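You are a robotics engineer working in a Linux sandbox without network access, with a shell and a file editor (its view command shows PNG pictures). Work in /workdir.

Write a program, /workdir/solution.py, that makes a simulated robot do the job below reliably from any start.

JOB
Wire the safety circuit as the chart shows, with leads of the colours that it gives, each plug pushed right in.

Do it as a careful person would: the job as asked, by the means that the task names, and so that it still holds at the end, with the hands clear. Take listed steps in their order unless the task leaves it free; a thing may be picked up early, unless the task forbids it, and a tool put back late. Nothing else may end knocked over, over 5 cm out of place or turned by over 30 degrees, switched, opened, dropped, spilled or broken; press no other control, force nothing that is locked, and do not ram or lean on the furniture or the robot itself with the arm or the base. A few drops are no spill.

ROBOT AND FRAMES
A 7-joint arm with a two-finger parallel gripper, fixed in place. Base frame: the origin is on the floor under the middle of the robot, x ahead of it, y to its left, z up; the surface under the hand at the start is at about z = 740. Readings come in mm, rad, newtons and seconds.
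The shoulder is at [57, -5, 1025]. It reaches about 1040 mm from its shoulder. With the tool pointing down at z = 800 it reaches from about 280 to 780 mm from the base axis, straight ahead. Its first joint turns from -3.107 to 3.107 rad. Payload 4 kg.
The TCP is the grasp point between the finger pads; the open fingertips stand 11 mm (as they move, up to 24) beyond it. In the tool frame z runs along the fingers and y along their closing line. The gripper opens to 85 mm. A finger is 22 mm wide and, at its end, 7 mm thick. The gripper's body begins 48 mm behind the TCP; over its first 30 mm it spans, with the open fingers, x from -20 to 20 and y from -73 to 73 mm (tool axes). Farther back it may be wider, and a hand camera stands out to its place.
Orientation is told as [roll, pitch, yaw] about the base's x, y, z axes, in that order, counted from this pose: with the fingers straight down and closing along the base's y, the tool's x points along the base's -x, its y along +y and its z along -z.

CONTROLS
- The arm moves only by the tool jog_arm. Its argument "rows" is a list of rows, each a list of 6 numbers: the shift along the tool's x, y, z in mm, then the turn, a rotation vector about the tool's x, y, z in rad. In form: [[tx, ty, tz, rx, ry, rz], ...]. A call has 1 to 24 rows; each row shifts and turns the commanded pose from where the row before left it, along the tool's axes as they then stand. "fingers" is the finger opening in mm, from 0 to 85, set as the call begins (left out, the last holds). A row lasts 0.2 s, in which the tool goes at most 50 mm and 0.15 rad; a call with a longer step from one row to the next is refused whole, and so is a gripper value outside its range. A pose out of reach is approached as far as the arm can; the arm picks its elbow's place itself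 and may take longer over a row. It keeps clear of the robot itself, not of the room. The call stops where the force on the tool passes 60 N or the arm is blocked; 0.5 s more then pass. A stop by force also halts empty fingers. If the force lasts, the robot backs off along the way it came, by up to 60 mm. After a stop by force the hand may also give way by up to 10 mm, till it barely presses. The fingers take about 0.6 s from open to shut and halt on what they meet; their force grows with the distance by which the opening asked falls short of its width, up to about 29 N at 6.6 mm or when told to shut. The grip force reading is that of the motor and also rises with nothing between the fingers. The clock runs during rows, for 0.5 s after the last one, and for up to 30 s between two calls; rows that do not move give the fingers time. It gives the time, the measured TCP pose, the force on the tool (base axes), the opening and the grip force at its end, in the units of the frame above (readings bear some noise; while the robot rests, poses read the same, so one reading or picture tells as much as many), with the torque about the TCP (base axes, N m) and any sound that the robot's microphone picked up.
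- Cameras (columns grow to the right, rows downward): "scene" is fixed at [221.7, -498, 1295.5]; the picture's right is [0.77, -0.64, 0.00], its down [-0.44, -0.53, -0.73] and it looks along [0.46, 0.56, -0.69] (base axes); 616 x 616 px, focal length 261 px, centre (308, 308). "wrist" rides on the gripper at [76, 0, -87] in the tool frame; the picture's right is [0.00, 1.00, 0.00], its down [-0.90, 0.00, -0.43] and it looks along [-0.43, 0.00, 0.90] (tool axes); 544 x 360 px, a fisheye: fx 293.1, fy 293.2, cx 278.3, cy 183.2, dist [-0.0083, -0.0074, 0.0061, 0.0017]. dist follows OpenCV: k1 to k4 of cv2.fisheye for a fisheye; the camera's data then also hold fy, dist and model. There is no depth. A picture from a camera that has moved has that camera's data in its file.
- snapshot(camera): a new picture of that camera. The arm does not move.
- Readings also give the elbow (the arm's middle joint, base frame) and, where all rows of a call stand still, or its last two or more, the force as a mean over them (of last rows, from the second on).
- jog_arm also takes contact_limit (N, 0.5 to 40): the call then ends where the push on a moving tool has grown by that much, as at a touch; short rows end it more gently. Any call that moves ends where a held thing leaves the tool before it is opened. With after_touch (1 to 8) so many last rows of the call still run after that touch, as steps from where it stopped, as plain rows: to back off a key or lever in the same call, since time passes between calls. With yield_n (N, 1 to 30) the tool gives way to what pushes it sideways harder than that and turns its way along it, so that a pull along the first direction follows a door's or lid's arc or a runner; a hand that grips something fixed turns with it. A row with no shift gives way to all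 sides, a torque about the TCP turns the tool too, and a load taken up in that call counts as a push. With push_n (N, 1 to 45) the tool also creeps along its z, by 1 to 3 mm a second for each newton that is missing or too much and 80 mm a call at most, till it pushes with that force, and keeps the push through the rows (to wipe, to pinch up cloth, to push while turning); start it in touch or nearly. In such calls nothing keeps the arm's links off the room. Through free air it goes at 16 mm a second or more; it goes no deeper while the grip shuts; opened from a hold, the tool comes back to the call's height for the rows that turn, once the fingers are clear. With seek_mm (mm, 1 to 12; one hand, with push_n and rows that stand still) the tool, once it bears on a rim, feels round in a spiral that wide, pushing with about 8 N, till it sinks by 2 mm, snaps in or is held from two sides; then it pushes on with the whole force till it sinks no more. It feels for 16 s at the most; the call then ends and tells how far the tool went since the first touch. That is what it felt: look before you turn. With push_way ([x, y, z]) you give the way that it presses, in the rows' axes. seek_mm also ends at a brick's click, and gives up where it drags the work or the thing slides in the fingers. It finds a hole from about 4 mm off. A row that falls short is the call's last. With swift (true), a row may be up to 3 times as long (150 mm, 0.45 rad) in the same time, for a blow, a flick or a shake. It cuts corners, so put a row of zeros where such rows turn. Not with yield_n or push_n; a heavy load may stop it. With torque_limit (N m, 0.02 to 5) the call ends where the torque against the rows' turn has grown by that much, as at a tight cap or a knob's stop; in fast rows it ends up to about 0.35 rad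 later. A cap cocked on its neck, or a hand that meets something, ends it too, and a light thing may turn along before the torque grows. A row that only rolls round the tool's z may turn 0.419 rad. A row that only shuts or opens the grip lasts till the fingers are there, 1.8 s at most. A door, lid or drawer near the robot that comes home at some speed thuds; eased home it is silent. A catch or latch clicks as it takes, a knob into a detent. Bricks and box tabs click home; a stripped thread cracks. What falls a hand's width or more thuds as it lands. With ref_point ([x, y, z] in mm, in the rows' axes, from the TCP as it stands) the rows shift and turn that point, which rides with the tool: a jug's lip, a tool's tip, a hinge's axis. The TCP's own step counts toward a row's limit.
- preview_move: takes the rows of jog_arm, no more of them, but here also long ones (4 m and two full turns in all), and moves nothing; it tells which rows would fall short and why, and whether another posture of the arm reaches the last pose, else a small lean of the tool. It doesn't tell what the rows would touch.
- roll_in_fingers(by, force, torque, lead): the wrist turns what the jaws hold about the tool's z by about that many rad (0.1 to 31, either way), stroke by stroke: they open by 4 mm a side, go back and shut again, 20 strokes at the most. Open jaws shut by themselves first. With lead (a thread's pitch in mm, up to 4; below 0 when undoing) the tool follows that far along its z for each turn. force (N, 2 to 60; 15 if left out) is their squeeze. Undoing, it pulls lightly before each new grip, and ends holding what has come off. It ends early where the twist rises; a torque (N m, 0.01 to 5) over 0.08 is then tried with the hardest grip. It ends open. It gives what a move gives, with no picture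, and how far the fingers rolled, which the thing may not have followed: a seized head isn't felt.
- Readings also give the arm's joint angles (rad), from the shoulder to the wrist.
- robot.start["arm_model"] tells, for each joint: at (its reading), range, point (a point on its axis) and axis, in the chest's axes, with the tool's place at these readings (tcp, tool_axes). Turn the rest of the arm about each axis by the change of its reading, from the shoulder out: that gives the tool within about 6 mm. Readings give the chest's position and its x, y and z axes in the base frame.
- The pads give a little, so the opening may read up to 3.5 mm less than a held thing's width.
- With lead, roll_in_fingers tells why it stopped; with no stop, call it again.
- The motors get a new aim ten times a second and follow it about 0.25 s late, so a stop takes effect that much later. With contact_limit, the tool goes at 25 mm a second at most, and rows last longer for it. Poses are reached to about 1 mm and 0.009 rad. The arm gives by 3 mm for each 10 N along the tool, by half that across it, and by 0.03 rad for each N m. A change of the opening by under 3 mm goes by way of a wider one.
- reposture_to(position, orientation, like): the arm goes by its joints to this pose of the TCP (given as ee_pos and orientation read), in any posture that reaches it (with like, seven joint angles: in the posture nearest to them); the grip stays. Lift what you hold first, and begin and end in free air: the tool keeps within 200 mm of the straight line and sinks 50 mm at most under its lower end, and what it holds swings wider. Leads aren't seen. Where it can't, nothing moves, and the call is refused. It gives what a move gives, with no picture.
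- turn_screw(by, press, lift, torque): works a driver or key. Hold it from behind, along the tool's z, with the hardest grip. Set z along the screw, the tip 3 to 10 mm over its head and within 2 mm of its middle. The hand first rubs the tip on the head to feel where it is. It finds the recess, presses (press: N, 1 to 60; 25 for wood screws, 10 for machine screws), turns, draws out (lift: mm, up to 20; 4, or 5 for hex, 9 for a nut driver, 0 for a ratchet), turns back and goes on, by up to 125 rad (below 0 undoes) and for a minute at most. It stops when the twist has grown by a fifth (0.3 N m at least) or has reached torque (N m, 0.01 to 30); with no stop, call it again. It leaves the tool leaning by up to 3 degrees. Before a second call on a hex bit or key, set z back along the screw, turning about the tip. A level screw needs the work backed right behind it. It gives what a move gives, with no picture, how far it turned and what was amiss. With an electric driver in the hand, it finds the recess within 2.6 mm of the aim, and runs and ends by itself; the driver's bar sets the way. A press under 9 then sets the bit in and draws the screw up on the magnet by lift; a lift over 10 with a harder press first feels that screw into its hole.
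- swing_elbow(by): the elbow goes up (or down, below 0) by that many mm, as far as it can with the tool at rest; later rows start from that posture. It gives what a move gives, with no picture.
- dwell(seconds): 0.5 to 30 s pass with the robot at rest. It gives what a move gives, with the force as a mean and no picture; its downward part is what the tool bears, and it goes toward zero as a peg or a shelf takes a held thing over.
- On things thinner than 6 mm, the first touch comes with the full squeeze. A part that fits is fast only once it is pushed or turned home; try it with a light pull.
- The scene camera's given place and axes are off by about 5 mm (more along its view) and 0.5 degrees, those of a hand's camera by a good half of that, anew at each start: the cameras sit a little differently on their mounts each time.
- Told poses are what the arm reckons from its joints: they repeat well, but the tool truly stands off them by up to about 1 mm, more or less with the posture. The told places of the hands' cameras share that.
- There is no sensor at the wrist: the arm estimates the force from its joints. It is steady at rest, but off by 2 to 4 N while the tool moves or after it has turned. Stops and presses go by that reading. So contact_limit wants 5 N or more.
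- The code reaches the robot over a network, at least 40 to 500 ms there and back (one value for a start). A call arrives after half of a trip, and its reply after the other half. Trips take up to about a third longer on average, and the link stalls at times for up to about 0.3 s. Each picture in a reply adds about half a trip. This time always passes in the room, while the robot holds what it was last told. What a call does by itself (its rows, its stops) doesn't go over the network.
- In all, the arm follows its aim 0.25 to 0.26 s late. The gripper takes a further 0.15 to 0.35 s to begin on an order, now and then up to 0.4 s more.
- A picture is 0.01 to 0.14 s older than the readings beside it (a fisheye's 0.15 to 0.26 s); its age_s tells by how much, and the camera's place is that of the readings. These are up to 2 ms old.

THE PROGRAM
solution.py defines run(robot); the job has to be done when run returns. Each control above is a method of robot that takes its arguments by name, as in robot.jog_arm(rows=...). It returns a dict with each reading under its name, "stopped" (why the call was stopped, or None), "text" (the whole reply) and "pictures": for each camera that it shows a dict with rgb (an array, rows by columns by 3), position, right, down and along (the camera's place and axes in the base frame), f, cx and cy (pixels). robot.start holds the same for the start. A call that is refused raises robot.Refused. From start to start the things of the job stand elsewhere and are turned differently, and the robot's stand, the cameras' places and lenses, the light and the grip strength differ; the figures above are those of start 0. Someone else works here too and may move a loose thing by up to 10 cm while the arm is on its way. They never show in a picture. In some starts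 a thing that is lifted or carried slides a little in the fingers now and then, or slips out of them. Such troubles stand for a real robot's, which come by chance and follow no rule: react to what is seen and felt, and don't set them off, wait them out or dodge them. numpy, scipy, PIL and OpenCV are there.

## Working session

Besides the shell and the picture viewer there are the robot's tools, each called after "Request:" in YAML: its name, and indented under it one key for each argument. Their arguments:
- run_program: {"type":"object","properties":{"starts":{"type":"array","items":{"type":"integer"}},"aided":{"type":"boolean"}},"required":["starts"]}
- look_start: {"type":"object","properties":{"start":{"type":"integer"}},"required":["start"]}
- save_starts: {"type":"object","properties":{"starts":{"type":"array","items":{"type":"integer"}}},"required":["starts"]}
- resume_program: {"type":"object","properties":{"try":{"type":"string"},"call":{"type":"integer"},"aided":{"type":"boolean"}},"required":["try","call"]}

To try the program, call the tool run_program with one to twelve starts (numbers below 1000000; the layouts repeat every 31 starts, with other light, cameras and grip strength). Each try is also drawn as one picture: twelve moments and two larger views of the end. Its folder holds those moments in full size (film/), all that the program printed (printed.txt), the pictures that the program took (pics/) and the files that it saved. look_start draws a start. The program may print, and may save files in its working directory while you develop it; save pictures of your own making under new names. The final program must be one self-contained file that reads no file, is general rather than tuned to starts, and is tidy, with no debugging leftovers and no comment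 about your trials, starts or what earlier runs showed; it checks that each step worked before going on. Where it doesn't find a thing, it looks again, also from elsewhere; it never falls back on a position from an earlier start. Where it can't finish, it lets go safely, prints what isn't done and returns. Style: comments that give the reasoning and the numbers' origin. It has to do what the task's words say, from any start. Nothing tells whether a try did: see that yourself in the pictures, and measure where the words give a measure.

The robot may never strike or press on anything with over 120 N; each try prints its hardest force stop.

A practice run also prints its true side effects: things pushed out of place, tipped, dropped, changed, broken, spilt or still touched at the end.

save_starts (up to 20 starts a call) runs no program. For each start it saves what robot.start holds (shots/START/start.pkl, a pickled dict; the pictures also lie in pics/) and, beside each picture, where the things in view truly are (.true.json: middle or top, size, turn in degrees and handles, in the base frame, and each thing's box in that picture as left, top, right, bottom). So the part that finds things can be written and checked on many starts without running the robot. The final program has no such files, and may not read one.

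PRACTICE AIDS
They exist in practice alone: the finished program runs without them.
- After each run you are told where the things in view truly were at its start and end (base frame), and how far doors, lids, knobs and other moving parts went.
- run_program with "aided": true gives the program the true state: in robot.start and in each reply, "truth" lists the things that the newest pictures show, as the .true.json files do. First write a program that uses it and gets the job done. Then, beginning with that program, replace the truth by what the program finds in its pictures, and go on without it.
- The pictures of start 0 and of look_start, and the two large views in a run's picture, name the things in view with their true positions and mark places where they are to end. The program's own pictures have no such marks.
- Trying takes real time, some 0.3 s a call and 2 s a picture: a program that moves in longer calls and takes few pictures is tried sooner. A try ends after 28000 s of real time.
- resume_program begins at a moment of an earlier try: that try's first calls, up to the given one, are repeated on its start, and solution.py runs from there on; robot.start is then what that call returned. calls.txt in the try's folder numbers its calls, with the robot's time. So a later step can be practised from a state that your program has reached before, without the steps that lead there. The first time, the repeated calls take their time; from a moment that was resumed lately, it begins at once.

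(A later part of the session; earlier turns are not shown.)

```bash
cd /workdir && cat src/p6_job.py
```

```text
# ---------------------------------------------------------------- the job

class Wiring:
    """Does the job, and knows at any time how far it has got."""

    LEANS = (0.08, 0.16, 0.24, 0.32, 0.4, 0.48)
    REST = np.array([430.0, 0.0, TABLE + 330]), hand_axes(0, 0)     # high over the open table
    CARRY_HEIGHT = 70.0     # of a held plug: over the seated ones and the modules
    OPEN_TABLE = -235.0     # from the board; the loops of made wires end at about -195
    SNAG = 9                # N: more than the force reading's error, less than unplugs a lead
    MOST_STEPS = 24         # for one colour, which takes four if all goes well

    def __init__(self, robot):
        self.arm = Arm(robot)
        self.board = None
        self.leads = {}
        self.steps = Counter()
        self.attempts = []      # where plugs lay when the hand went for them

    @property
    def seated(self):
        return [plug for leads in self.leads.values() for plug in leads.seated]

    @property
    def loose(self):
        return [plug for leads in self.leads.values() for plug in leads.loose]

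    # ---- moving and looking

    def travel(self, position, axes, **options):
        """Move through free air, over the top of the board where that is in the way."""
        arm, poses = self.arm, [(position, axes)]
        high = [-np.inf, -np.inf, TABLE + 165]
        yaws = bearing(arm.axes[:, 0]), bearing(axes[:, 0])
        if np.ptp(yaws) > 3:    # the shorter way round would run the last joint into its limit
            self.travel(np.maximum(arm.position, high), hand_axes(np.mean(yaws), 0))
        if self.board:
            turn = Rotation.from_matrix(arm.axes.T @ axes).as_rotvec()
            room = [clearance(self.board, self.seated, arm.position + share * (position - arm.position),
                              arm.axes @ Rotation.from_rotvec(share * turn).as_matrix(), gap)
                    for share in np.linspace(0, 1, 30)
                    for gap in (arm.gap, options.get("fingers", arm.gap))]
            if min(room) < 12:
                poses[:0] = [(np.maximum(arm.position, high), arm.axes), (np.maximum(position, high), axes)]
        if not arm.follow(poses, wait=1, **options):
            raise Setback("the hand was stopped on its way")

    def view(self, eye, yaw, lean):
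        """Take a picture with the camera as near to eye as reach and room allow."""
        axes = hand_axes(yaw, lean)
        position = self.arm.within_reach(eye - axes @ self.arm.camera, axes)
        while self.board and clearance(self.board, self.seated, position, axes, OPEN) < 15:
            position += 5 * UP
        self.travel(position, axes, fingers=OPEN)
        return self.arm.look()

    def views_of(self, point, yaw):
        """Near pictures of something that lies along yaw: from either side, then from above."""
        if not can_face(point, yaw):
            yaw += np.pi
        aside = heading(yaw + np.pi / 2)
        aside *= np.copysign(1, aside @ (self.arm.position - point))
        # Near the robot, the hand stands more upright, to keep the wrist away from the shoulder.
        upright = np.interp(np.hypot(*point[:2]), [360, 470], [0.25, 0])
        eye = point + 185 * (UP + upright * heading(yaw))
        return [self.view(eye + shift * aside, yaw, 0.25 - upright) for shift in (115, -115, 0)]

    # ---- getting to know the place

    def locate_board(self):
        # With the camera on the board's side, the last joint works in the middle of its range.
        # The half turn to there has to go the way that unwinds it.
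        self.arm.move(self.arm.position, hand_axes(np.copysign(np.pi / 2, self.arm.joints[6]), 0))
        for x, y in ((600, 40), (520, -120), (520, 200), (700, 40)):
            first = self.view(np.array([x, y, TABLE + 420.0]), 0, LOOK_DOWN)
            self.board = board = find_board(first, TABLE)
            if board is None:
                continue
            # Views from different sides tell the camera's error apart from the board's place.
            views = ((-90, 200, 0, 0.6), (-110, 60, 0.8, 0.45), (-90, 0, 0, 0.6),
                     (-110, -60, -0.8, 0.45), (-90, -200, 0, 0.6))
            shots = [self.view(board.point(inward, left, 180), board.yaw + yaw, lean)
                     for inward, left, yaw, lean in views]
            fit = calibrate([first] + shots, board)
            if fit:
                self.board, self.arm.mount_error = fit
                dbg('CAL', [float(v) for v in (*self.board.origin, self.board.yaw, *self.arm.mount_error)])
                return
        raise GiveUp("the board was not found")

    def learn_wires(self):
        board = self.board
        for inward, left in itertools.product((30, -20), (0, -110, 110)):
            wires = read_chart(self.view(board.point(inward, left, 400), board.yaw, 0.82), board.table)
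            if wires:
                break
        else:
            raise GiveUp("the chart could not be read")
        dbg('CHART', wires)
        shot = self.view(board.point(-130, 0, 440), board.yaw, 0.3)
        for colour in COLOURS:
            own = [(a, b) for each, a, b in wires if each == colour]
            if own:
                self.leads[colour] = Leads(colour, own, find_plugs(shot, board, colour, [])[:2 * len(own)])

    def survey(self, leads):
        """Find all plugs of a colour in one picture, and which of them are joined."""
        board, known, complete = self.board, leads.plugs, 0
        # Shift inward, to the left and up, and turn, from the view that should do.
        for *shift, yaw in ((0, 0, 0, 0), (30, 50, 40, 0), (-50, -50, 40, 0), (-30, 0, 0, 1.2),
                            (-30, 0, 0, -1.2), (0, 170, 90, 0), (0, -170, 90, 0), (-130, 0, 90, 0)):
            spots = [plug.middle for plug in known] or board.sockets[np.ravel(leads.wires)]
            inward, left, _ = board.local(np.array(spots)).T
            # Leads reach about 200 back from their plugs.
            eye = board.point(*np.add(shift, [inward.max() - 95, (left.min() + left.max()) / 2, 350]))
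            # High up and far to the side, the arm would come near the scene camera's stand.
            eye[1] = np.clip(eye[1], -360, 360)
            shot = self.view(eye, board.yaw + yaw, 0.25)
            for plug in leads.seated:
                rear = plug.at(range(4, 26, 3))
                if shot.shows_plainly(rear) and sample(shot.coloured, shot.project(rear)).mean() < 0.4:
                    plug.socket, plug.home = None, False
            found = leads.seated + find_plugs(shot, board, leads.colour, self.seated)
            if len(found) >= leads.count:
                leads.update(found[:leads.count], shot, board)
                known, complete = leads.plugs, complete + 1
                if leads.certainty > 8 or complete == 3:
                    return
            else:
                known = leads.plugs + found
        if not complete:
            raise Setback(f"not all {leads.colour} plugs were found")

    def measure(self, plug):
        """Refine a loose plug's pose from three near views, and return them."""
        board = self.board
        shots = self.views_of(plug.middle, plug.yaw)
        for shot in reversed(shots):
            seen = min(find_plugs(shot, board, plug.colour, self.seated), key=plug.distance, default=None)
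            if seen and seen.distance(plug) < 17:
                break
        else:
            raise Setback("the plug is no longer where it was seen")
        # One picture leaves open whether it lies flat on the table or hangs on something.
        ray = (shot.origin - seen.middle) / (shot.origin - seen.middle)[2]
        guesses = [Plug(plug.colour, seen.middle + (z - seen.middle[2]) * ray, seen.yaw, climb)
                   for z in board.table + np.arange(PLUG_RADIUS, 50, 3) for climb in np.arange(-6, 7) / 8]
        fit = max((fit_plug(shots, guess, lying_on(board.table)) for guess in (seen, likeliest(shots, guesses))),
                  key=lambda each: each.support)
        dbg('MEASURE', plug.colour, fit.at(29.5), np.degrees(fit.yaw), np.degrees(fit.climb), 'support', fit.support, 'moved', fit.distance(plug))
        plug.support = fit.support
        if fit.support > 0.45:
            plug.take_pose(fit)
        return shots

    def inspect(self, plugs, tolerance):
        """See whether these plugs, which are close together, are in their sockets and right in."""
        board = self.board
        left = SOCKET_LEFT[[plug.socket for plug in plugs]].mean()
        shot = self.view(board.point(-35, left, 205), board.yaw, 0.25)
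        for plug in plugs:
            out = protrusion(shot, board, plug.colour, plug.socket)
            if out is None:
                plug.socket, plug.home = None, False
            else:
                plug.take_pose(seated_plug(board, plug.colour, plug.socket, out))
                plug.home = out < tolerance

    # ---- gripping and letting go

    def least_lean(self, socket):
        """Leaning the fingers ahead draws the wrist back, which far sockets call for."""
        for lean in self.LEANS:
            axes = hand_axes(self.board.yaw, lean)
            position = self.board.sockets[socket] - 19 * self.board.inward - 20 * axes[:, 2]
            if self.arm.spare_reach(position, axes) > 25:
                break
        return lean

    def plan_grasp(self, shots, centre, yaw, radius, leans):
        """A grasp from above that the arm can reach and has room for, or None."""
        middle, opening, crowding = place_fingers(shots, centre, yaw, radius)
        # A cable is so thin that the fingertips have to go right down to the table.
        floor = self.board.table + (0.8 if radius > CABLE_RADIUS else -1.0)
        for roll, lean in itertools.product((0, 0.1, -0.1), leans):
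            axes = hand_axes(yaw, lean, roll)
            position = over_floor(middle, axes, opening, floor)
            reach = min(self.arm.spare_reach(position + above * UP, axes) for above in (0, 50))
            if (can_face(centre, yaw) and reach > 0
                    and clearance(self.board, self.seated, position, axes, opening) > 2):
                return Grasp(position, axes, opening, crowding)
        return None

    def close_on(self, grasp, radius):
        arm = self.arm
        self.travel(grasp.position + 55 * UP, grasp.axes, fingers=float(grasp.opening))
        arm.settle(grasp.position + 15 * UP, grasp.axes, step=20)
        if not arm.move(grasp.position, grasp.axes, step=5, contact_limit=8):
            dbg('TOUCH', arm.position - grasp.position)
            if arm.position[2] > grasp.position[2] + 4:
                raise Setback("a finger came down on something")
        elif arm.position[2] > grasp.position[2] + 0.6:
            arm.move(grasp.position, grasp.axes)
        arm.set_fingers(0)
        dbg('CLOSED', arm.position - grasp.position, 'gap', arm.gap, 'F', arm.force)
        if not self.holds(radius):
            raise Setback("the fingers did not shut on what they went for")

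    def holds(self, radius):
        """The pads give by about 0.6."""
        return abs(self.arm.gap + 0.6 - 2 * radius) < 1.5

    def let_go(self):
        """Open just enough, for neighbours may be near, and rise clear of everything."""
        arm = self.arm
        arm.set_fingers(min(arm.gap + 10, OPEN))
        rise = self.board.table + MODULE_HEIGHT + FINGER_TIP + 16 - arm.position[2]
        if rise > 0:
            arm.move(arm.position + rise * UP, step=20)

    def pick_up(self, plug, least_lean):
        """Grip a loose plug by its barrel. If other leads are in the way, pull it clear instead."""
        arm, shots = self.arm, self.measure(plug)
        # Held level later on, a plug that points up now leaves the fingers with less lean.
        leans = [lean for lean in self.LEANS if lean > least_lean + plug.climb - 0.06] or self.LEANS[::-1]
        # Beyond 28 the fingers would meet the module before the plug is home.
        grasps = {along: self.plan_grasp(shots, plug.at(along), plug.yaw, PLUG_RADIUS, leans)
                  for along in range(18, 29, 2) if plug.support > 0.45}
        costs = {along: grasp.crowding + abs(along - 24) for along, grasp in grasps.items() if grasp}
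        grasp = grasps[min(costs, key=costs.get)] if costs else None
        dbg('GRASP', grasp and (min(costs, key=costs.get), 'opening', round(float(grasp.opening), 1), 'crowding', round(float(grasp.crowding)), 'lean', np.round(grasp.axes[2, :2], 2).tolist()))
        # What has once left the plug where it was is not tried twice in a row.
        again = sum(plug.distance(earlier) < 5 for earlier in self.attempts) % 2
        self.attempts.append(Plug(plug.colour, plug.middle, plug.yaw))
        # 20 square mm are 5 mm of a cable.
        if grasp is None or (grasp.crowding > 20) != again:
            self.pull_clear(plug)
            raise Setback("the plug had to be pulled clear first")
        self.close_on(grasp, PLUG_RADIUS)
        hold = Hold(plug, arm.position, arm.axes)
        # Lifted straight up, the pin would take along a cable that lies across it.
        if place_fingers(shots, plug.at(PIN_END - 11), plug.yaw, PLUG_RADIUS)[2] > 5:
            dbg('UNHOOK')
            arm.move(arm.position - 22 * heading(plug.yaw) + 3 * UP, step=11, contact_limit=self.SNAG)
        return hold

    def unplug(self, plug):
        """Grip a plug that is in a socket, and draw it out."""
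        axes = hand_axes(self.board.yaw, self.least_lean(plug.socket))
        self.close_on(Grasp(over_floor(plug.at(22), axes, 22, self.board.table), axes, 22, 0), PLUG_RADIUS)
        hold = Hold(plug, self.arm.position, self.arm.axes)
        self.back_off(hold)
        if not self.holds(PLUG_RADIUS):
            raise Setback("the plug did not come out")
        plug.take_pose(hold.plug_pose(self.arm.position, self.arm.axes))
        return hold

    def back_off(self, hold):
        """Draw the held plug straight back until its pin is clear of the board."""
        arm, board = self.arm, self.board
        inward, left, _ = board.local(hold.plug_pose(arm.position, arm.axes).at(PIN_END))
        if inward > -10:
            arm.move(arm.position - (inward + 14) * board.inward, step=4)

    # ---- making room

    def free_spot(self, plug):
        """A place on the open table for a plug's middle, near its lead and clear of the others."""
        board = self.board
        near = board.local((plug.middle + plug.twin.middle) / 2)[1]
        spots = np.array([board.point(self.OPEN_TABLE - back, np.clip(near, -380, 380) + shift, PLUG_RADIUS + 1)
                          for back in (0, 20) for shift in range(-100, 101, 10)])
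        cost = 0.15 * np.linalg.norm(spots - plug.middle, axis=1)
        for other in self.loose:
            if other is not plug:
                cost += 2 * np.maximum(38 - cKDTree(other.at(range(-20, 90, 5))).query(spots)[0], 0)
            if other is not plug and other.cable is not None:
                cost += np.maximum(20 - cKDTree(other.cable[:32]).query(spots)[0], 0)
        return spots[cost.argmin()]

    def lay_down(self, position, axes, lift):
        """Take what is held back from the board and on to this pose, and let go there.

        The way is low, so that the cable is pushed along and does not fold under.
        """
        arm, board = self.arm, self.board
        raised = arm.position + lift * UP
        back = raised - max(board.local(raised)[0] + 110, 0) * board.inward
        arm.follow([(raised, arm.axes), (back, arm.axes), (position + min(lift, 25) * UP, axes)],
                   step=22, contact_limit=self.SNAG)
        if arm.gap > 1:
            arm.move(np.r_[arm.position[:2], position[2]], step=10, contact_limit=self.SNAG)
        pose = arm.position, arm.axes
        self.let_go()
        return pose

    def put_aside(self, plug, hold, lift):
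        spot = self.free_spot(plug)
        dbg('ASIDE', plug.colour, self.board.local(plug.middle), '->', self.board.local(spot))
        # A plug that sits too steeply in the fingers to be held level lands on one end.
        axes = hand_axes(self.board.yaw, np.clip(hold.lean, -0.2, 0.5))
        spot += abs(axes[2] @ hold.axis) * BARREL_MIDDLE * UP
        plug.take_pose(hold.plug_pose(*self.lay_down(spot - axes @ hold.middle, axes, lift)))

    def pull_clear(self, plug):
        """Pinch a plug's cable where it lies free, and draw the plug out onto the open table."""
        arm, board = self.arm, self.board
        shots = self.views_of(plug.cable[14], bearing(plug.cable[6] - plug.cable[22]))
        options = []
        for index in range(5, 26, 2):
            spine = find_stretch(shots, plug, index, board.table)
            pinched, yaw = spine[1:-1].mean(axis=0), bearing(spine[-1] - spine[0])
            # The fingers pinch a cable as well either way round.
            grasp = self.plan_grasp(shots, pinched, yaw if can_face(pinched, yaw) else yaw + np.pi,
                                    CABLE_RADIUS, (0, *self.LEANS))
            plain = min(sample(np.maximum(shot.cover[plug.colour], shot.hidden), shot.project(spine)).mean()
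                        for shot in shots)
            dbg('   stretch', index, board.local(spine.mean(axis=0)), 'plain', plain, grasp and round(float(grasp.crowding)))
            if grasp and plain > 0.5 and shots[-1].shows_plainly(spine):
                options.append((grasp.crowding + index, index, pinched, yaw, grasp))
        if not options:
            raise Setback("neither the plug nor its cable can be gripped")
        _, index, pinched, yaw, grasp = min(options)
        behind = CABLE_STEP * index
        goal = self.free_spot(plug) - min(BARREL_MIDDLE + behind, 70) * board.inward
        # A seated twin tethers the cable, which needs some slack to bend.
        for share in np.linspace(1, 0.1, 10):
            shift = share * (goal - pinched) * [1, 1, 0]
            taut = np.linalg.norm(pinched + shift - plug.twin.at(0)) > CABLE_LENGTH - behind - 45
            if (plug.twin.socket is None or not taut) and arm.spare_reach(grasp.position + shift, grasp.axes) > 0:
                break
        turn = np.clip(wrap(board.yaw - yaw), -1.5, 1.5)
        dbg('PULL', plug.colour, index, 'crowding', grasp.crowding, 'shift', shift, 'turn', turn)
        self.close_on(grasp, CABLE_RADIUS)
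        spin = Rotation.from_rotvec(turn * UP).as_matrix()
        self.lay_down(arm.position + shift - (pinched[2] - board.table - 5) * UP, spin @ arm.axes, 30)
        moved = (arm.position - grasp.position) * [1, 1, 0]
        plug.take_pose(Plug(plug.colour, pinched + moved + spin @ (plug.middle - pinched), plug.yaw + turn))

    # ---- plugging in

    def carry(self, hold, socket):
        """Bring the held plug in front of its socket, and see how it sits in the fingers then."""
        arm, board = self.arm, self.board

        def pose_before(held, gap):
            pose = held.tool_pose(board.sockets[socket] - gap * board.inward, board.yaw)
            home = held.tool_pose(board.sockets[socket] + (PIN_END - BARREL_END) * board.inward, board.yaw)
            if (held.lean > 0.7 or arm.spare_reach(*home) < 0
                    or clearance(board, self.seated, *home, arm.gap) < 1):
                raise Setback("the plug cannot be pushed home the way that it is held")
            return pose

        inward, _, height = board.local(hold.plug_pose(arm.position, arm.axes).middle)
        raised = arm.position + (self.CARRY_HEIGHT - height) * UP
        position, axes = pose_before(hold, 14)
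        poses = [(raised, arm.axes), (raised - max(inward + 47, 0) * board.inward, arm.axes),
                 (position + (self.CARRY_HEIGHT - SOCKET_HEIGHT) * UP, axes), (position, axes)]
        if not arm.follow(poses, step=22, wait=1, contact_limit=self.SNAG) or not self.holds(PLUG_RADIUS):
            raise Setback("the plug snagged or was lost on the way")
        hold = hold.seen_in(arm.look())
        pose_before(hold, 0)
        return hold

    def insert(self, hold, socket):
        """Feel the pin into the socket and push it home. Returns whether it was heard to snap in."""
        arm, board = self.arm, self.board
        mouth = board.sockets[socket]

        def tip():
            return hold.plug_pose(arm.position, arm.axes).at(PIN_END)

        def depth():
            return (tip() - mouth) @ board.inward

        def press(point):
            arm.move(*hold.tool_pose(point, board.yaw), step=3, wait=2, pressing=True)

        arm.heard = ""
        # The mouth's chamfer takes a pin that is 2 mm off. The height is the least sure.
        for left, up in ((0, 0), (0, 3), (0, -3), (3, 0), (-3, 0), (0, 6), (0, -6)):
            aim = mouth + left * board.left + up * UP
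            arm.settle(*hold.tool_pose(aim - 5 * board.inward, board.yaw))
            # On the face, these 8 mm only bend the arm, with 15 N or more; in the hole they take 5 N.
            press(aim + 8 * board.inward)
            dbg('PROBE', left, up, 'tip', tip() - mouth, 'F', arm.force)
            if not self.holds(PLUG_RADIUS):
                return False
            if depth() > 3 and -arm.force @ board.inward < 11:
                break
            arm.move(*hold.tool_pose(aim - 5 * board.inward, board.yaw), step=5)
        else:
            raise Setback("the pin did not find the socket")
        aim = tip() - depth() * board.inward
        # The arm gives by 7 mm under the 15 N that it takes.
        for beyond in (7, 11, 15):
            press(aim + (PIN_END - BARREL_END + beyond) * board.inward)
            dbg('PUSH', beyond, 'tip', tip() - mouth, 'F', arm.force, arm.heard)
            if "snap" in arm.heard or not self.holds(PLUG_RADIUS):
                break
        arm.move(arm.position, arm.axes, pressing=True)
        return "snap" in arm.heard

    def plug_in(self, plug, socket):
        arm = self.arm
        dbg('MOVE', plug.colour, self.board.local(plug.middle), '->', socket)
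        hold = self.pick_up(plug, self.least_lean(socket)) if plug.socket is None else self.unplug(plug)
        try:
            hold = self.carry(hold, socket)
            snapped = self.insert(hold, socket)
        except Setback:
            plug.take_pose(hold.plug_pose(arm.position, arm.axes))
            if arm.gap > 1:
                self.back_off(hold)
                self.put_aside(plug, hold, max(self.board.table + 60 - plug.middle[2], 15))
            raise
        self.let_go()
        plug.take_pose(seated_plug(self.board, plug.colour, socket))
        # The picture measures to about 1 mm. With the snap heard, it only has to agree.
        self.inspect([plug], 2.5 if snapped else 0.8)

    # ---- the order of work

    def under(self, wire, plug):
        """Whether a loose plug lies inside the loop that this wire will make, or too near it to grip.

        The cable leaves the sockets straight, and then curves in to meet itself 200 from the board.
        """
        inward, left, _ = self.board.local(plug.middle)
        ends = SOCKET_LEFT[list(wire)]
        half_width = np.ptp(ends) * np.interp(-inward, [70, 100, 130, 180], [0.48, 0.41, 0.31, 0.1])
        return inward > -205 and abs(left - ends.mean()) < half_width + 24

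    def next_move(self):
        """The plug to handle next and its socket, or None for a socket if it is only in the way.

        Leads that are begun come first, then those whose loops will cover the fewest loose plugs.
        """
        colours = [colour for colour, leads in self.leads.items()
                   if leads.doubts and self.steps[colour] < self.MOST_STEPS]
        plans = {wire: moves for colour in colours for wire, moves in self.leads[colour].plan(self.board).items()}
        loose = {wire: [plug for plug, _ in moves if plug.socket is None] for wire, moves in plans.items()}

        def covered(wire):
            return [plug for other in plans if other != wire for plug in loose[other] if self.under(wire, plug)]

        def cost(wire):
            rescued = sum(plug in covered(other) for other in plans for plug in loose[wire])
            return len(plans[wire]), len(covered(wire)) - 0.2 * rescued

        if not plans:
            return None
        wire = min(plans, key=cost)
        return (covered(wire)[0], None) if covered(wire) and len(plans[wire]) == 2 else plans[wire][0]

    def attempt(self, colour, step, *arguments):
        """Do a step. After a setback, free the hand and return False."""
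        try:
            if self.arm.twisted:
                dbg('UNTWIST', self.arm.joints)
                self.travel(*self.REST)
                self.arm.untwist(*self.REST)
            step(*arguments)
            return True
        except Setback as setback:
            dbg('SETBACK', setback)
            print(f"With a {colour} lead, {setback}.")
            self.steps[colour] += 1
            self.let_go()
            return False

    def move_away(self, plug):
        self.put_aside(plug, self.pick_up(plug, 0), 12)

    def wire_up(self):
        """Handle one plug after the other, each after a fresh look at the leads of its colour."""
        fresh = {colour for colour, leads in self.leads.items()
                 if not leads.done and self.attempt(colour, self.survey, leads)}
        while move := self.next_move():
            plug, socket = move
            if plug.colour in fresh:
                fresh.clear()
                self.steps[plug.colour] += 1
                if socket is None:
                    self.attempt(plug.colour, self.move_away, plug)
                else:
                    self.attempt(plug.colour, self.plug_in, plug, socket)
            elif self.attempt(plug.colour, self.survey, self.leads[plug.colour]):
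                fresh.add(plug.colour)
            else:
                self.steps[plug.colour] += 5

    def work(self):
        self.locate_board()
        self.learn_wires()
        for _ in range(3):
            self.wire_up()
            # Later work may have tugged at a plug, so all are looked at again, two by two.
            for _, pair in itertools.groupby(sorted(self.seated, key=lambda plug: plug.socket),
                                             key=lambda plug: plug.socket // 2):
                self.inspect([plug for plug in pair], 2.5)
            if all(leads.done for leads in self.leads.values()):
                break

    def missing(self):
        """The wires that are not made, in words."""
        return [f"{colour} from {SOCKET_NAMES[a]} to {SOCKET_NAMES[b]}"
                for colour, leads in self.leads.items()
                for a, b in (leads.plan(self.board) if leads.doubts else leads.wires)]


def run(robot):
    wiring = Wiring(robot)
    try:
        wiring.work()
    except (GiveUp, Setback, robot.Refused) as reason:
        print(f"Stopped: {reason}.")
    with contextlib.suppress(Setback, robot.Refused):
        if wiring.board:
            wiring.let_go()
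        wiring.travel(*wiring.REST)
    if not wiring.leads:
        print("Not done: no wire is made.")
    elif wiring.missing():
        print("Not done:", "; ".join(wiring.missing()))
    else:
        print("All wires are made, and each plug was seen to be right in.")
```

```bash
cd /workdir && cat src/p4_leads.py
```

```text
# ---------------------------------------------------------------- plugs and cables

@dataclass(eq=False)
class Plug:
    colour: str
    middle: np.ndarray          # of the barrel
    yaw: float                  # where the pin points
    climb: float = 0.0
    socket: int = None          # the one that it sits in
    home: bool = False          # whether it is pushed right in
    support: float = 0.0        # the share of its outline that the pictures showed
    cable: np.ndarray = None    # points along its cable, from the boot on
    twin: "Plug" = None         # the plug at the cable's other end

    @property
    def axis(self):
        return heading(self.yaw, self.climb)

    def at(self, along):
        return self.middle + np.multiply.outer(np.asarray(along) - BARREL_MIDDLE, self.axis)

    def take_pose(self, other):
        self.middle, self.yaw, self.climb = other.middle, other.yaw, other.climb
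        self.socket, self.home = other.socket, other.home

    def distance(self, other):
        ends = [0, PIN_END]
        return np.linalg.norm(self.at(ends) - other.at(ends), axis=1).mean()


def seated_plug(board, colour, socket, out=0.0):
    middle = board.sockets[socket] - (BARREL_END - BARREL_MIDDLE + out) * board.inward
    return Plug(colour, middle, board.yaw, socket=socket)


def outline(plug, eye):
    """The coloured body's outline seen from eye: points, outward normals and weights.

    The last six points are on the rim of the barrel's front.
    """
    axis, sight = plug.axis, unit(eye - plug.middle)
    side = unit(np.cross(axis, sight))
    # Of each round edge, this half shows farther toward the pin than the edge's middle.
    bulge = np.cross(side, axis) * np.sign((plug.at(BARREL_END) - eye) @ axis)
    rear_bulge = np.cross(side, axis) * np.sign((plug.at(BARREL_START) - eye) @ axis)
    parts, rim = [], []
    for way in (side, -side):
        parts += [(plug.at(s) + (3.1 + 0.16 * s) * way, way, 1) for s in (2, 4, 6)]
        parts += [(plug.at(s) + PLUG_RADIUS * way, way, 1) for s in (12, 14, *range(19, 42, 3))]
        for t in (5.5, 6.0):
            shoulder = plug.at(BARREL_START) + t * way - np.sqrt(PLUG_RADIUS ** 2 - t * t) * rear_bulge
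            parts.append((shoulder, way - axis, 1.5))
        for t in (3.0, 3.8, 4.6):
            point = plug.at(BARREL_END) + t * way + np.sqrt(PLUG_RADIUS ** 2 - t * t) * bulge
            rim.append((point, axis, 1.5))
    return [np.array(column) for column in zip(*parts, *rim)]


def find_edges(shot, plug, reach):
    """The edges within reach (mm) of a plug's outline: pixels, normals and how distinct they are."""
    points, outward, _ = outline(plug, shot.origin)
    pixels = shot.project(points)
    normals = unit(shot.project(points + 0.1 * outward) - pixels)
    reach = max(2.0, reach * shot.focal[0] / np.linalg.norm(plug.middle - shot.origin))
    offsets = np.arange(-reach - 3, reach + 3, 0.125)
    places = pixels[:, None] + offsets[:, None] * normals[:, None]
    own = sample(shot.cover[plug.colour], places)
    inside, outside = np.roll(own, 12, axis=1), np.roll(own, -12, axis=1)
    fading = -ndimage.gaussian_filter1d(own, 6, order=1) * 8
    brightening = ndimage.gaussian_filter1d(np.log(sample(shot.value, places) + 10), 6, order=1) * 8
    # Against something of the same colour, only the shading tells where the plug ends.
    strength = (fading + np.abs(brightening) * outside) * (inside > 0.5)
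    if unit(shot.origin - plug.at(BARREL_END)) @ plug.axis > 0.1:
        # The barrel's front shows, and it may be too dark to have a colour.
        strength[-6:] = (fading + brightening)[-6:]
    best = (strength * (1 - 0.5 * (offsets / reach) ** 2) * (np.abs(offsets) <= reach)).argmax(axis=1)
    distinct = np.clip(strength[np.arange(len(best)), best] / 0.15 - 0.2, 0, 1)
    return pixels + offsets[best, None] * normals, normals, distinct * shot.shows(points)


def fit_plug(shots, guess, prior):
    """Lay a plug's outline on the edges in the shots. prior(plug) gives further misfits."""
    def posed(x):
        return Plug(guess.colour, x[:3].copy(), wrap(x[3]), x[4])

    def off_edges(plug):
        for shot, (pixels, normals, distinct) in zip(shots, edges):
            points, _, weights = outline(plug, shot.origin)
            yield np.sum((shot.project(points) - pixels) * normals, axis=1), distinct, weights

    def misfit(x):
        # Edges more than about half a pixel off count less and less: they are something else's.
        parts = [np.sign(off) * np.sqrt(np.log1p((off / 0.6) ** 2)) * distinct * weights
                 for off, distinct, weights in off_edges(posed(x))]
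        return np.concatenate(parts + [prior(posed(x))])

    x = np.r_[guess.middle, guess.yaw, guess.climb]
    for reach in (3.5, 2.0, 1.2):
        edges = [find_edges(shot, posed(x), reach) for shot in shots]
        x = least_squares(misfit, x, x_scale=[1, 1, 1, 0.05, 0.05], max_nfev=12, ftol=1e-3).x
    plug = posed(x)
    plug.support = np.median([np.mean(distinct * (np.abs(off) < 1.2))
                              for off, distinct, _ in off_edges(plug)])
    return plug


def lying_on(table):
    """The prior for a loose plug: likely flat on the table, but maybe on top of something."""
    def prior(plug):
        above = plug.at([BARREL_START, BARREL_END])[:, 2] - table - PLUG_RADIUS
        return np.where(above < 0, 2 * above, 2 * np.sqrt(np.log1p(above ** 2)))
    return prior


def plug_likeness(shot, colour, middles, axes):
    """How well plugs at these places explain the colours in the shot (1 at best)."""
    own = shot.cover[colour]
    own_or_covered = np.maximum(own, 0.75 * np.minimum(shot.coloured, 1))
    sight = unit(middles - shot.origin)
    side = unit(np.cross(axes, sight))
    slant = np.abs(np.sum(axes * sight, axis=1))
    overhang = (PLUG_RADIUS * slant / np.sqrt(1.0001 - slant ** 2))[:, None]

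    def mean(image, alongs, asides, shift=0.0):
        along, aside = np.array(list(itertools.product(alongs, asides)), float).T
        points = (middles[:, None] + (along - BARREL_MIDDLE + shift)[..., None] * axes[:, None]
                  + aside[:, None] * side[:, None])
        return sample(image, shot.project(points)).mean(axis=1)

    barrel = mean(own_or_covered, range(12, 42, 4), (-4.3, 0, 4.3))
    boot = mean(own_or_covered, (-3, 1, 4, 7), (-1, 1))
    flanks = mean(own, range(13, 42, 7), (-9, 9))
    shoulders = mean(own, (1, 5), (-7, 7), -0.5 * overhang)
    ahead = mean(own, (46, 50), (-4, 0, 4), overhang)
    return 2.0 * barrel + 0.6 * boot - 0.5 * flanks - 0.3 * shoulders - 0.5 * ahead - 1.6


def likeliest(shots, guesses):
    middles, axes = np.array([(guess.middle, guess.axis) for guess in guesses]).swapaxes(0, 1)
    return guesses[sum(plug_likeness(shot, guesses[0].colour, middles, axes) for shot in shots).argmax()]


def protrusion(shot, board, colour, socket):
    """How far a plug of this colour stands out of the socket, or None if there is none in it."""
    home = seated_plug(board, colour, socket)

    def prior(plug):
        return np.r_[(board.local(plug.middle) - board.local(home.middle)) / [10, 1, 0.5],
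                     wrap(plug.yaw - board.yaw) / 0.03, plug.climb / 0.02]

    fits = [fit_plug([shot], seated_plug(board, colour, socket, out), prior) for out in (0, 5, 10, 15)]
    fit = max(fits, key=lambda each: each.support)
    dbg('SEATED', colour, socket, fit.middle - home.middle, [(round(float((home.middle - f.middle)[0]), 1), round(float(f.support), 2)) for f in fits])
    return (home.middle - fit.middle) @ board.inward if fit.support > 0.5 else None


def behind_board(shot, board, points):
    """Whether the board stands at, or in the line of sight to, these points."""
    shares = np.linspace(0, 1, 5)[:, None, None]
    top = board.table + 2 * MODULE_HEIGHT
    along = shares * (top - points[:, 2:]) / (shot.origin[2] - points[:, 2:])
    inward, left, height = np.moveaxis(board.local(points + along * (shot.origin - points)), -1, 0)
    front = np.where(height > MODULE_HEIGHT + 5, 35, -2)
    return np.any((inward > front) & (np.abs(left) < 316), axis=0)


def find_plugs(shot, board, colour, seated):
    """The loose plugs of a colour in a shot, the most convincing first."""
    own = shot.cover[colour]
    rows, columns = np.nonzero(cv2.blur(own, (3, 3)) > 0.6)
    pixels = np.c_[columns, rows]
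    pixels = pixels[shot.rays(pixels)[:, 2] < -0.6]
    spots = np.unique(np.round(shot.on_level(pixels, board.table + PLUG_RADIUS) / 2) * 2, axis=0)
    spots[:, 2] = board.table + PLUG_RADIUS
    spots = spots[~behind_board(shot, board, spots)]
    for plug in seated:
        image = shot.on_level(shot.project(plug.at(range(0, 50, 3))), board.table + PLUG_RADIUS)
        spots = spots[cKDTree(image).query(spots)[0] > 9]
    # A barrel is wider than a cable and narrower than a bin.
    ring = np.array([heading(angle) for angle in np.linspace(0, 2 * np.pi, 36, endpoint=False)])
    inner = sample(np.minimum(shot.coloured, 1), shot.project(spots[:, None] + 4.3 * ring[::3]))
    outer = sample(own, shot.project(spots[:, None] + 22 * ring[::2]))
    spots = spots[(inner.mean(axis=1) > 0.8) & (outer.mean(axis=1) < 0.6)]
    middles, axes = np.repeat(spots, len(ring), axis=0), np.tile(ring, (len(spots), 1))
    likeness = plug_likeness(shot, colour, middles, axes)
    plugs = []
    for _ in range(12):
        if likeness.max(initial=0) < 0.3:
            break
        best = likeness.argmax()
        guess = Plug(colour, middles[best], bearing(axes[best]))
        plug = fit_plug([shot], guess, lying_on(board.table))
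        spent = (np.linalg.norm(middles - guess.middle, axis=1) < 8) & (axes @ guess.axis > 0.8)
        if plug.support + likeness[best] > 0.95:
            if shot.shows_plainly(plug.at(range(0, 50, 5))):
                plugs.append((plug.support + likeness[best], plug))
            body = cKDTree(plug.at(range(4, 41, 2)))
            for along in (-12, 0, 12):
                spent |= body.query(middles + along * axes)[0] < 9
        likeness[spent] = 0
    dbg('   found', colour, [(round(float(sc), 2), np.round(p.middle).tolist(), round(float(np.degrees(p.yaw)))) for sc, p in plugs])
    return [plug for _, plug in sorted(plugs, key=lambda scored: -scored[0])]


def first_few(places, few):
    """Marks the first few of the places in each cell of a unit grid."""
    cells = np.round(places) @ 1e3 ** np.arange(places.shape[1])
    order = np.argsort(cells, kind="stable")
    marks = np.ones(len(cells), bool)
    marks[order[few:]] = cells[order[few:]] != cells[order[:-few]]
    return marks


def trace_cable(shot, board, start, ends):
    """Follow the cable from a plug, by a beam search over smooth curves on its colour.

    Returns the cheapest curve as (cost, points) for each plug in ends that one of the right length
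    reaches, and the cheapest first half of a cable.
    """
    step, beam = CABLE_STEP, 1500
    turns = np.radians([-40, -26, -15, -8, -3, 0, 3, 8, 15, 26, 40])
    own = cv2.GaussianBlur(shot.cover[start.colour], (0, 0), 0.7)
    # Being thin, a cable shows paler than a plug. How pale is seen just behind the boots.
    stubs = shot.project([plug.at([-15, -20, -25]) for plug in (start, *ends)])
    own = np.minimum(own / max(np.median(sample(cv2.dilate(own, np.ones((5, 5))), stubs)), 0.5), 1)
    # Under another cable, behind the fingers or outside the picture, it may or may not be there.
    unknown = 0.55
    maybe = np.maximum(np.minimum(cv2.GaussianBlur(shot.coloured, (0, 0), 0.7), 1), shot.hidden)
    toll = (1 - np.maximum(own, unknown * maybe)) ** 2
    for plug in (start, *ends):
        if plug.socket is None:
            first, last = np.round(shot.project(plug.at([15, 38]))).astype(int).tolist()
            width = 2 * PLUG_RADIUS * shot.focal[0] / np.linalg.norm(plug.middle - shot.origin)
            cv2.line(toll, first, last, (1 - unknown) ** 2, max(1, int(width)))

    def height(travelled):
        """From a raised plug the cable sinks to the table within about 130 mm."""
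        floor = board.table + CABLE_RADIUS + 1
        return floor + (start.at(0)[2] - floor) * (1 + np.cos(min(travelled / 130, 1) * np.pi)) / 2

    def curve(index):
        points = []
        for places, parents in reversed(history):
            points.append(places[index])
            index = parents[index]
        return np.array(points[::-1])

    places, headings, costs = start.at([0]), np.array([start.yaw + np.pi]), np.zeros(1)
    history, arrivals, first_half = [(places, [0])], {}, None
    for travelled in np.arange(step, CABLE_LENGTH + 45, step):
        parents = np.repeat(np.arange(len(costs)), len(turns))
        headings = (headings[:, None] + turns).ravel()
        places = places[parents] + step * np.c_[np.cos(headings), np.sin(headings), 0 * headings]
        places[:, 2] = height(travelled)
        inward, left, _ = board.local(places).T
        costs = ((costs[:, None] + 3 * turns ** 2).ravel()
                 + 3 * sample(toll, shot.project(places), (1 - unknown) ** 2)
                 + 3 * ((inward > 0) & (np.abs(left) < BOARD_HALF_WIDTH)))
        # The beam is kept wide: one curve for each pose, and only so many for each neighbourhood.
        keep = np.argsort(costs)
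        keep = keep[first_few(np.c_[places[keep, :2] / 1.5, wrap(headings[keep]) / 0.12], 1)]
        keep = keep[first_few(places[keep, :2] / 10, 16)][:beam]
        places, headings, costs = places[keep], headings[keep], costs[keep]
        history.append((places, parents[keep]))
        if first_half is None and travelled > CABLE_LENGTH / 2:
            first_half = curve(0)
        for end in ends if travelled > CABLE_LENGTH - 45 else ():
            boot = shot.on_level(shot.project(end.at(0)), height(travelled))
            miss = np.linalg.norm(places - boot, axis=1)
            total = (costs + (miss / 4) ** 2 + 2 * wrap(headings - end.yaw) ** 2
                     + ((travelled - CABLE_LENGTH) / 12) ** 2 + 1e3 * (miss > 8))
            if total.min() < arrivals.get(end, [1e3])[0]:
                arrivals[end] = total.min(), curve(total.argmin())
    return arrivals, first_half


def find_stretch(shots, plug, index, table):
    """A stretch of a plug's traced cable, toward the plug, shifted to where near shots show it."""
    spine = plug.cable[index - 3:index + 4][::-1] * [1, 1, 0] + table * UP
    aside = unit(np.cross(UP, spine[-1] - spine[0]))
    # Much higher than its boot, a cable of this colour would be another lead's.
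    shifts = grid(0, aside, np.arange(-8, 8.1, 0.5), UP, np.arange(CABLE_RADIUS, plug.at(0)[2] - table + 8))
    shifts = shifts.reshape(-1, 1, 3)
    score = sum(sample(cv2.GaussianBlur(shot.cover[plug.colour], (0, 0), 2), shot.project(spine + shifts))
                for shot in shots).mean(axis=1)
    return spine + shifts[np.argmax(score - 0.03 * np.linalg.norm(shifts[:, 0], axis=1))]


def pairings(indices):
    """All ways to join the indices in twos."""
    if not indices:
        return [frozenset()]
    first, *others = indices
    return [rest | {frozenset((first, other))} for other in others
            for rest in pairings([index for index in others if index != other])]


class Leads:
    """The leads of one colour: where their plugs are, and which two belong together."""

    def __init__(self, colour, wires, glimpsed):
        self.colour, self.wires, self.plugs = colour, wires, glimpsed
        self.count = 2 * len(wires)
        self.doubts = None      # for each pairing, the evidence against it

    @property
    def seated(self):
        return [plug for plug in self.plugs if plug.socket is not None]

    @property
    def loose(self):
        return [plug for plug in self.plugs if plug.socket is None]

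    @property
    def done(self):
        return sum(plug.home for plug in self.plugs) == self.count

    @property
    def certainty(self):
        return min(sorted(self.doubts.values())[1:], default=np.inf)

    def _earlier_doubt(self, plugs, pairing):
        """What speaks against a pairing, apart from the newest picture."""
        if self.doubts is None:
            # Leads are laid out folded, so that their plugs are likely side by side.
            return sum(min(max(plugs[a].distance(plugs[b]) - 45, 0) / 5, 10) for a, b in pairing)
        # Plugs look alike: each is likely the one that was seen nearest to its place before.
        return min(sum(3 * np.log1p((new.distance(self.plugs[old]) / 8) ** 2)
                       for new, old in zip(plugs, order))
                   + min(self.doubts[frozenset(frozenset(order[i] for i in pair) for pair in pairing)], 30)
                   for order in itertools.permutations(range(self.count)))

    def update(self, plugs, shot, board):
        """Take over a full set of plugs and weigh the cables between them in the shot."""
        traces = [trace_cable(shot, board, plug, [other for other in plugs if other is not plug])
                  for plug in plugs]

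        def link(a, b):
            arrivals, first_half = traces[a]
            cost, points = arrivals.get(plugs[b], (np.inf, None))
            return (cost, points) if cost < 70 else (70, first_half)

        doubts = {pairing: self._earlier_doubt(plugs, pairing)
                  + sum(min(link(a, b)[0], link(b, a)[0]) for a, b in pairing)
                  for pairing in pairings(range(self.count))}
        best = min(doubts, key=doubts.get)
        self.doubts = {pairing: doubt - doubts[best] for pairing, doubt in doubts.items()}
        self.plugs = plugs
        for a, b in best:
            plugs[a].cable, plugs[b].cable = link(a, b)[1], link(b, a)[1]
            plugs[a].twin, plugs[b].twin = plugs[b], plugs[a]
        dbg('PAIR', self.colour, [(p.socket, np.round(p.middle[:2]).tolist(), round(float(np.degrees(p.yaw)))) for p in plugs], [([(a, b, round(float(min(link(a, b)[0], link(b, a)[0])))) for a, b in k], round(float(v), 1)) for k, v in self.doubts.items()])

    def plan(self, board):
        """For each wire that is not made yet, the (plug, socket) moves that make it, in order."""
        def effort(left, right, wire):
            total = 0.0
            for plug, socket in zip((left, right), wire):
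                # Only clear evidence is a reason to pull a plug out again.
                total += 50 * (plug.socket not in (None, socket))
                total += (np.linalg.norm(plug.middle - board.sockets[socket]) / 150) ** 2
            # Seen from the plug for the left socket, an untwisted lead bends to the left.
            bend = np.unwrap(bearing(np.diff(left.cable, axis=0).T))
            return total + 2 * (bend[-1] < bend[0])

        options = []
        for order in itertools.permutations(range(self.count)):
            pairs = list(zip(order[::2], order[1::2]))
            leads = [(self.plugs[a], self.plugs[b]) for a, b in pairs]
            options.append((5 * self.doubts[frozenset(map(frozenset, pairs))]
                            + sum(effort(*lead, wire) for lead, wire in zip(leads, self.wires)), leads))
        plans = {}
        for lead, wire in zip(min(options, key=lambda option: option[0])[1], self.wires):
            moves = [(plug, socket) for plug, socket in zip(lead, wire)
                     if plug.socket != socket or not plug.home]
            # The plug that is ahead in the way of travel goes first, so that the two never cross.
            travel = sum((board.sockets[socket] - plug.middle) @ board.left for plug, socket in moves)
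            if moves:
                plans[wire] = moves if travel > 0 else moves[::-1]
        return plans
```

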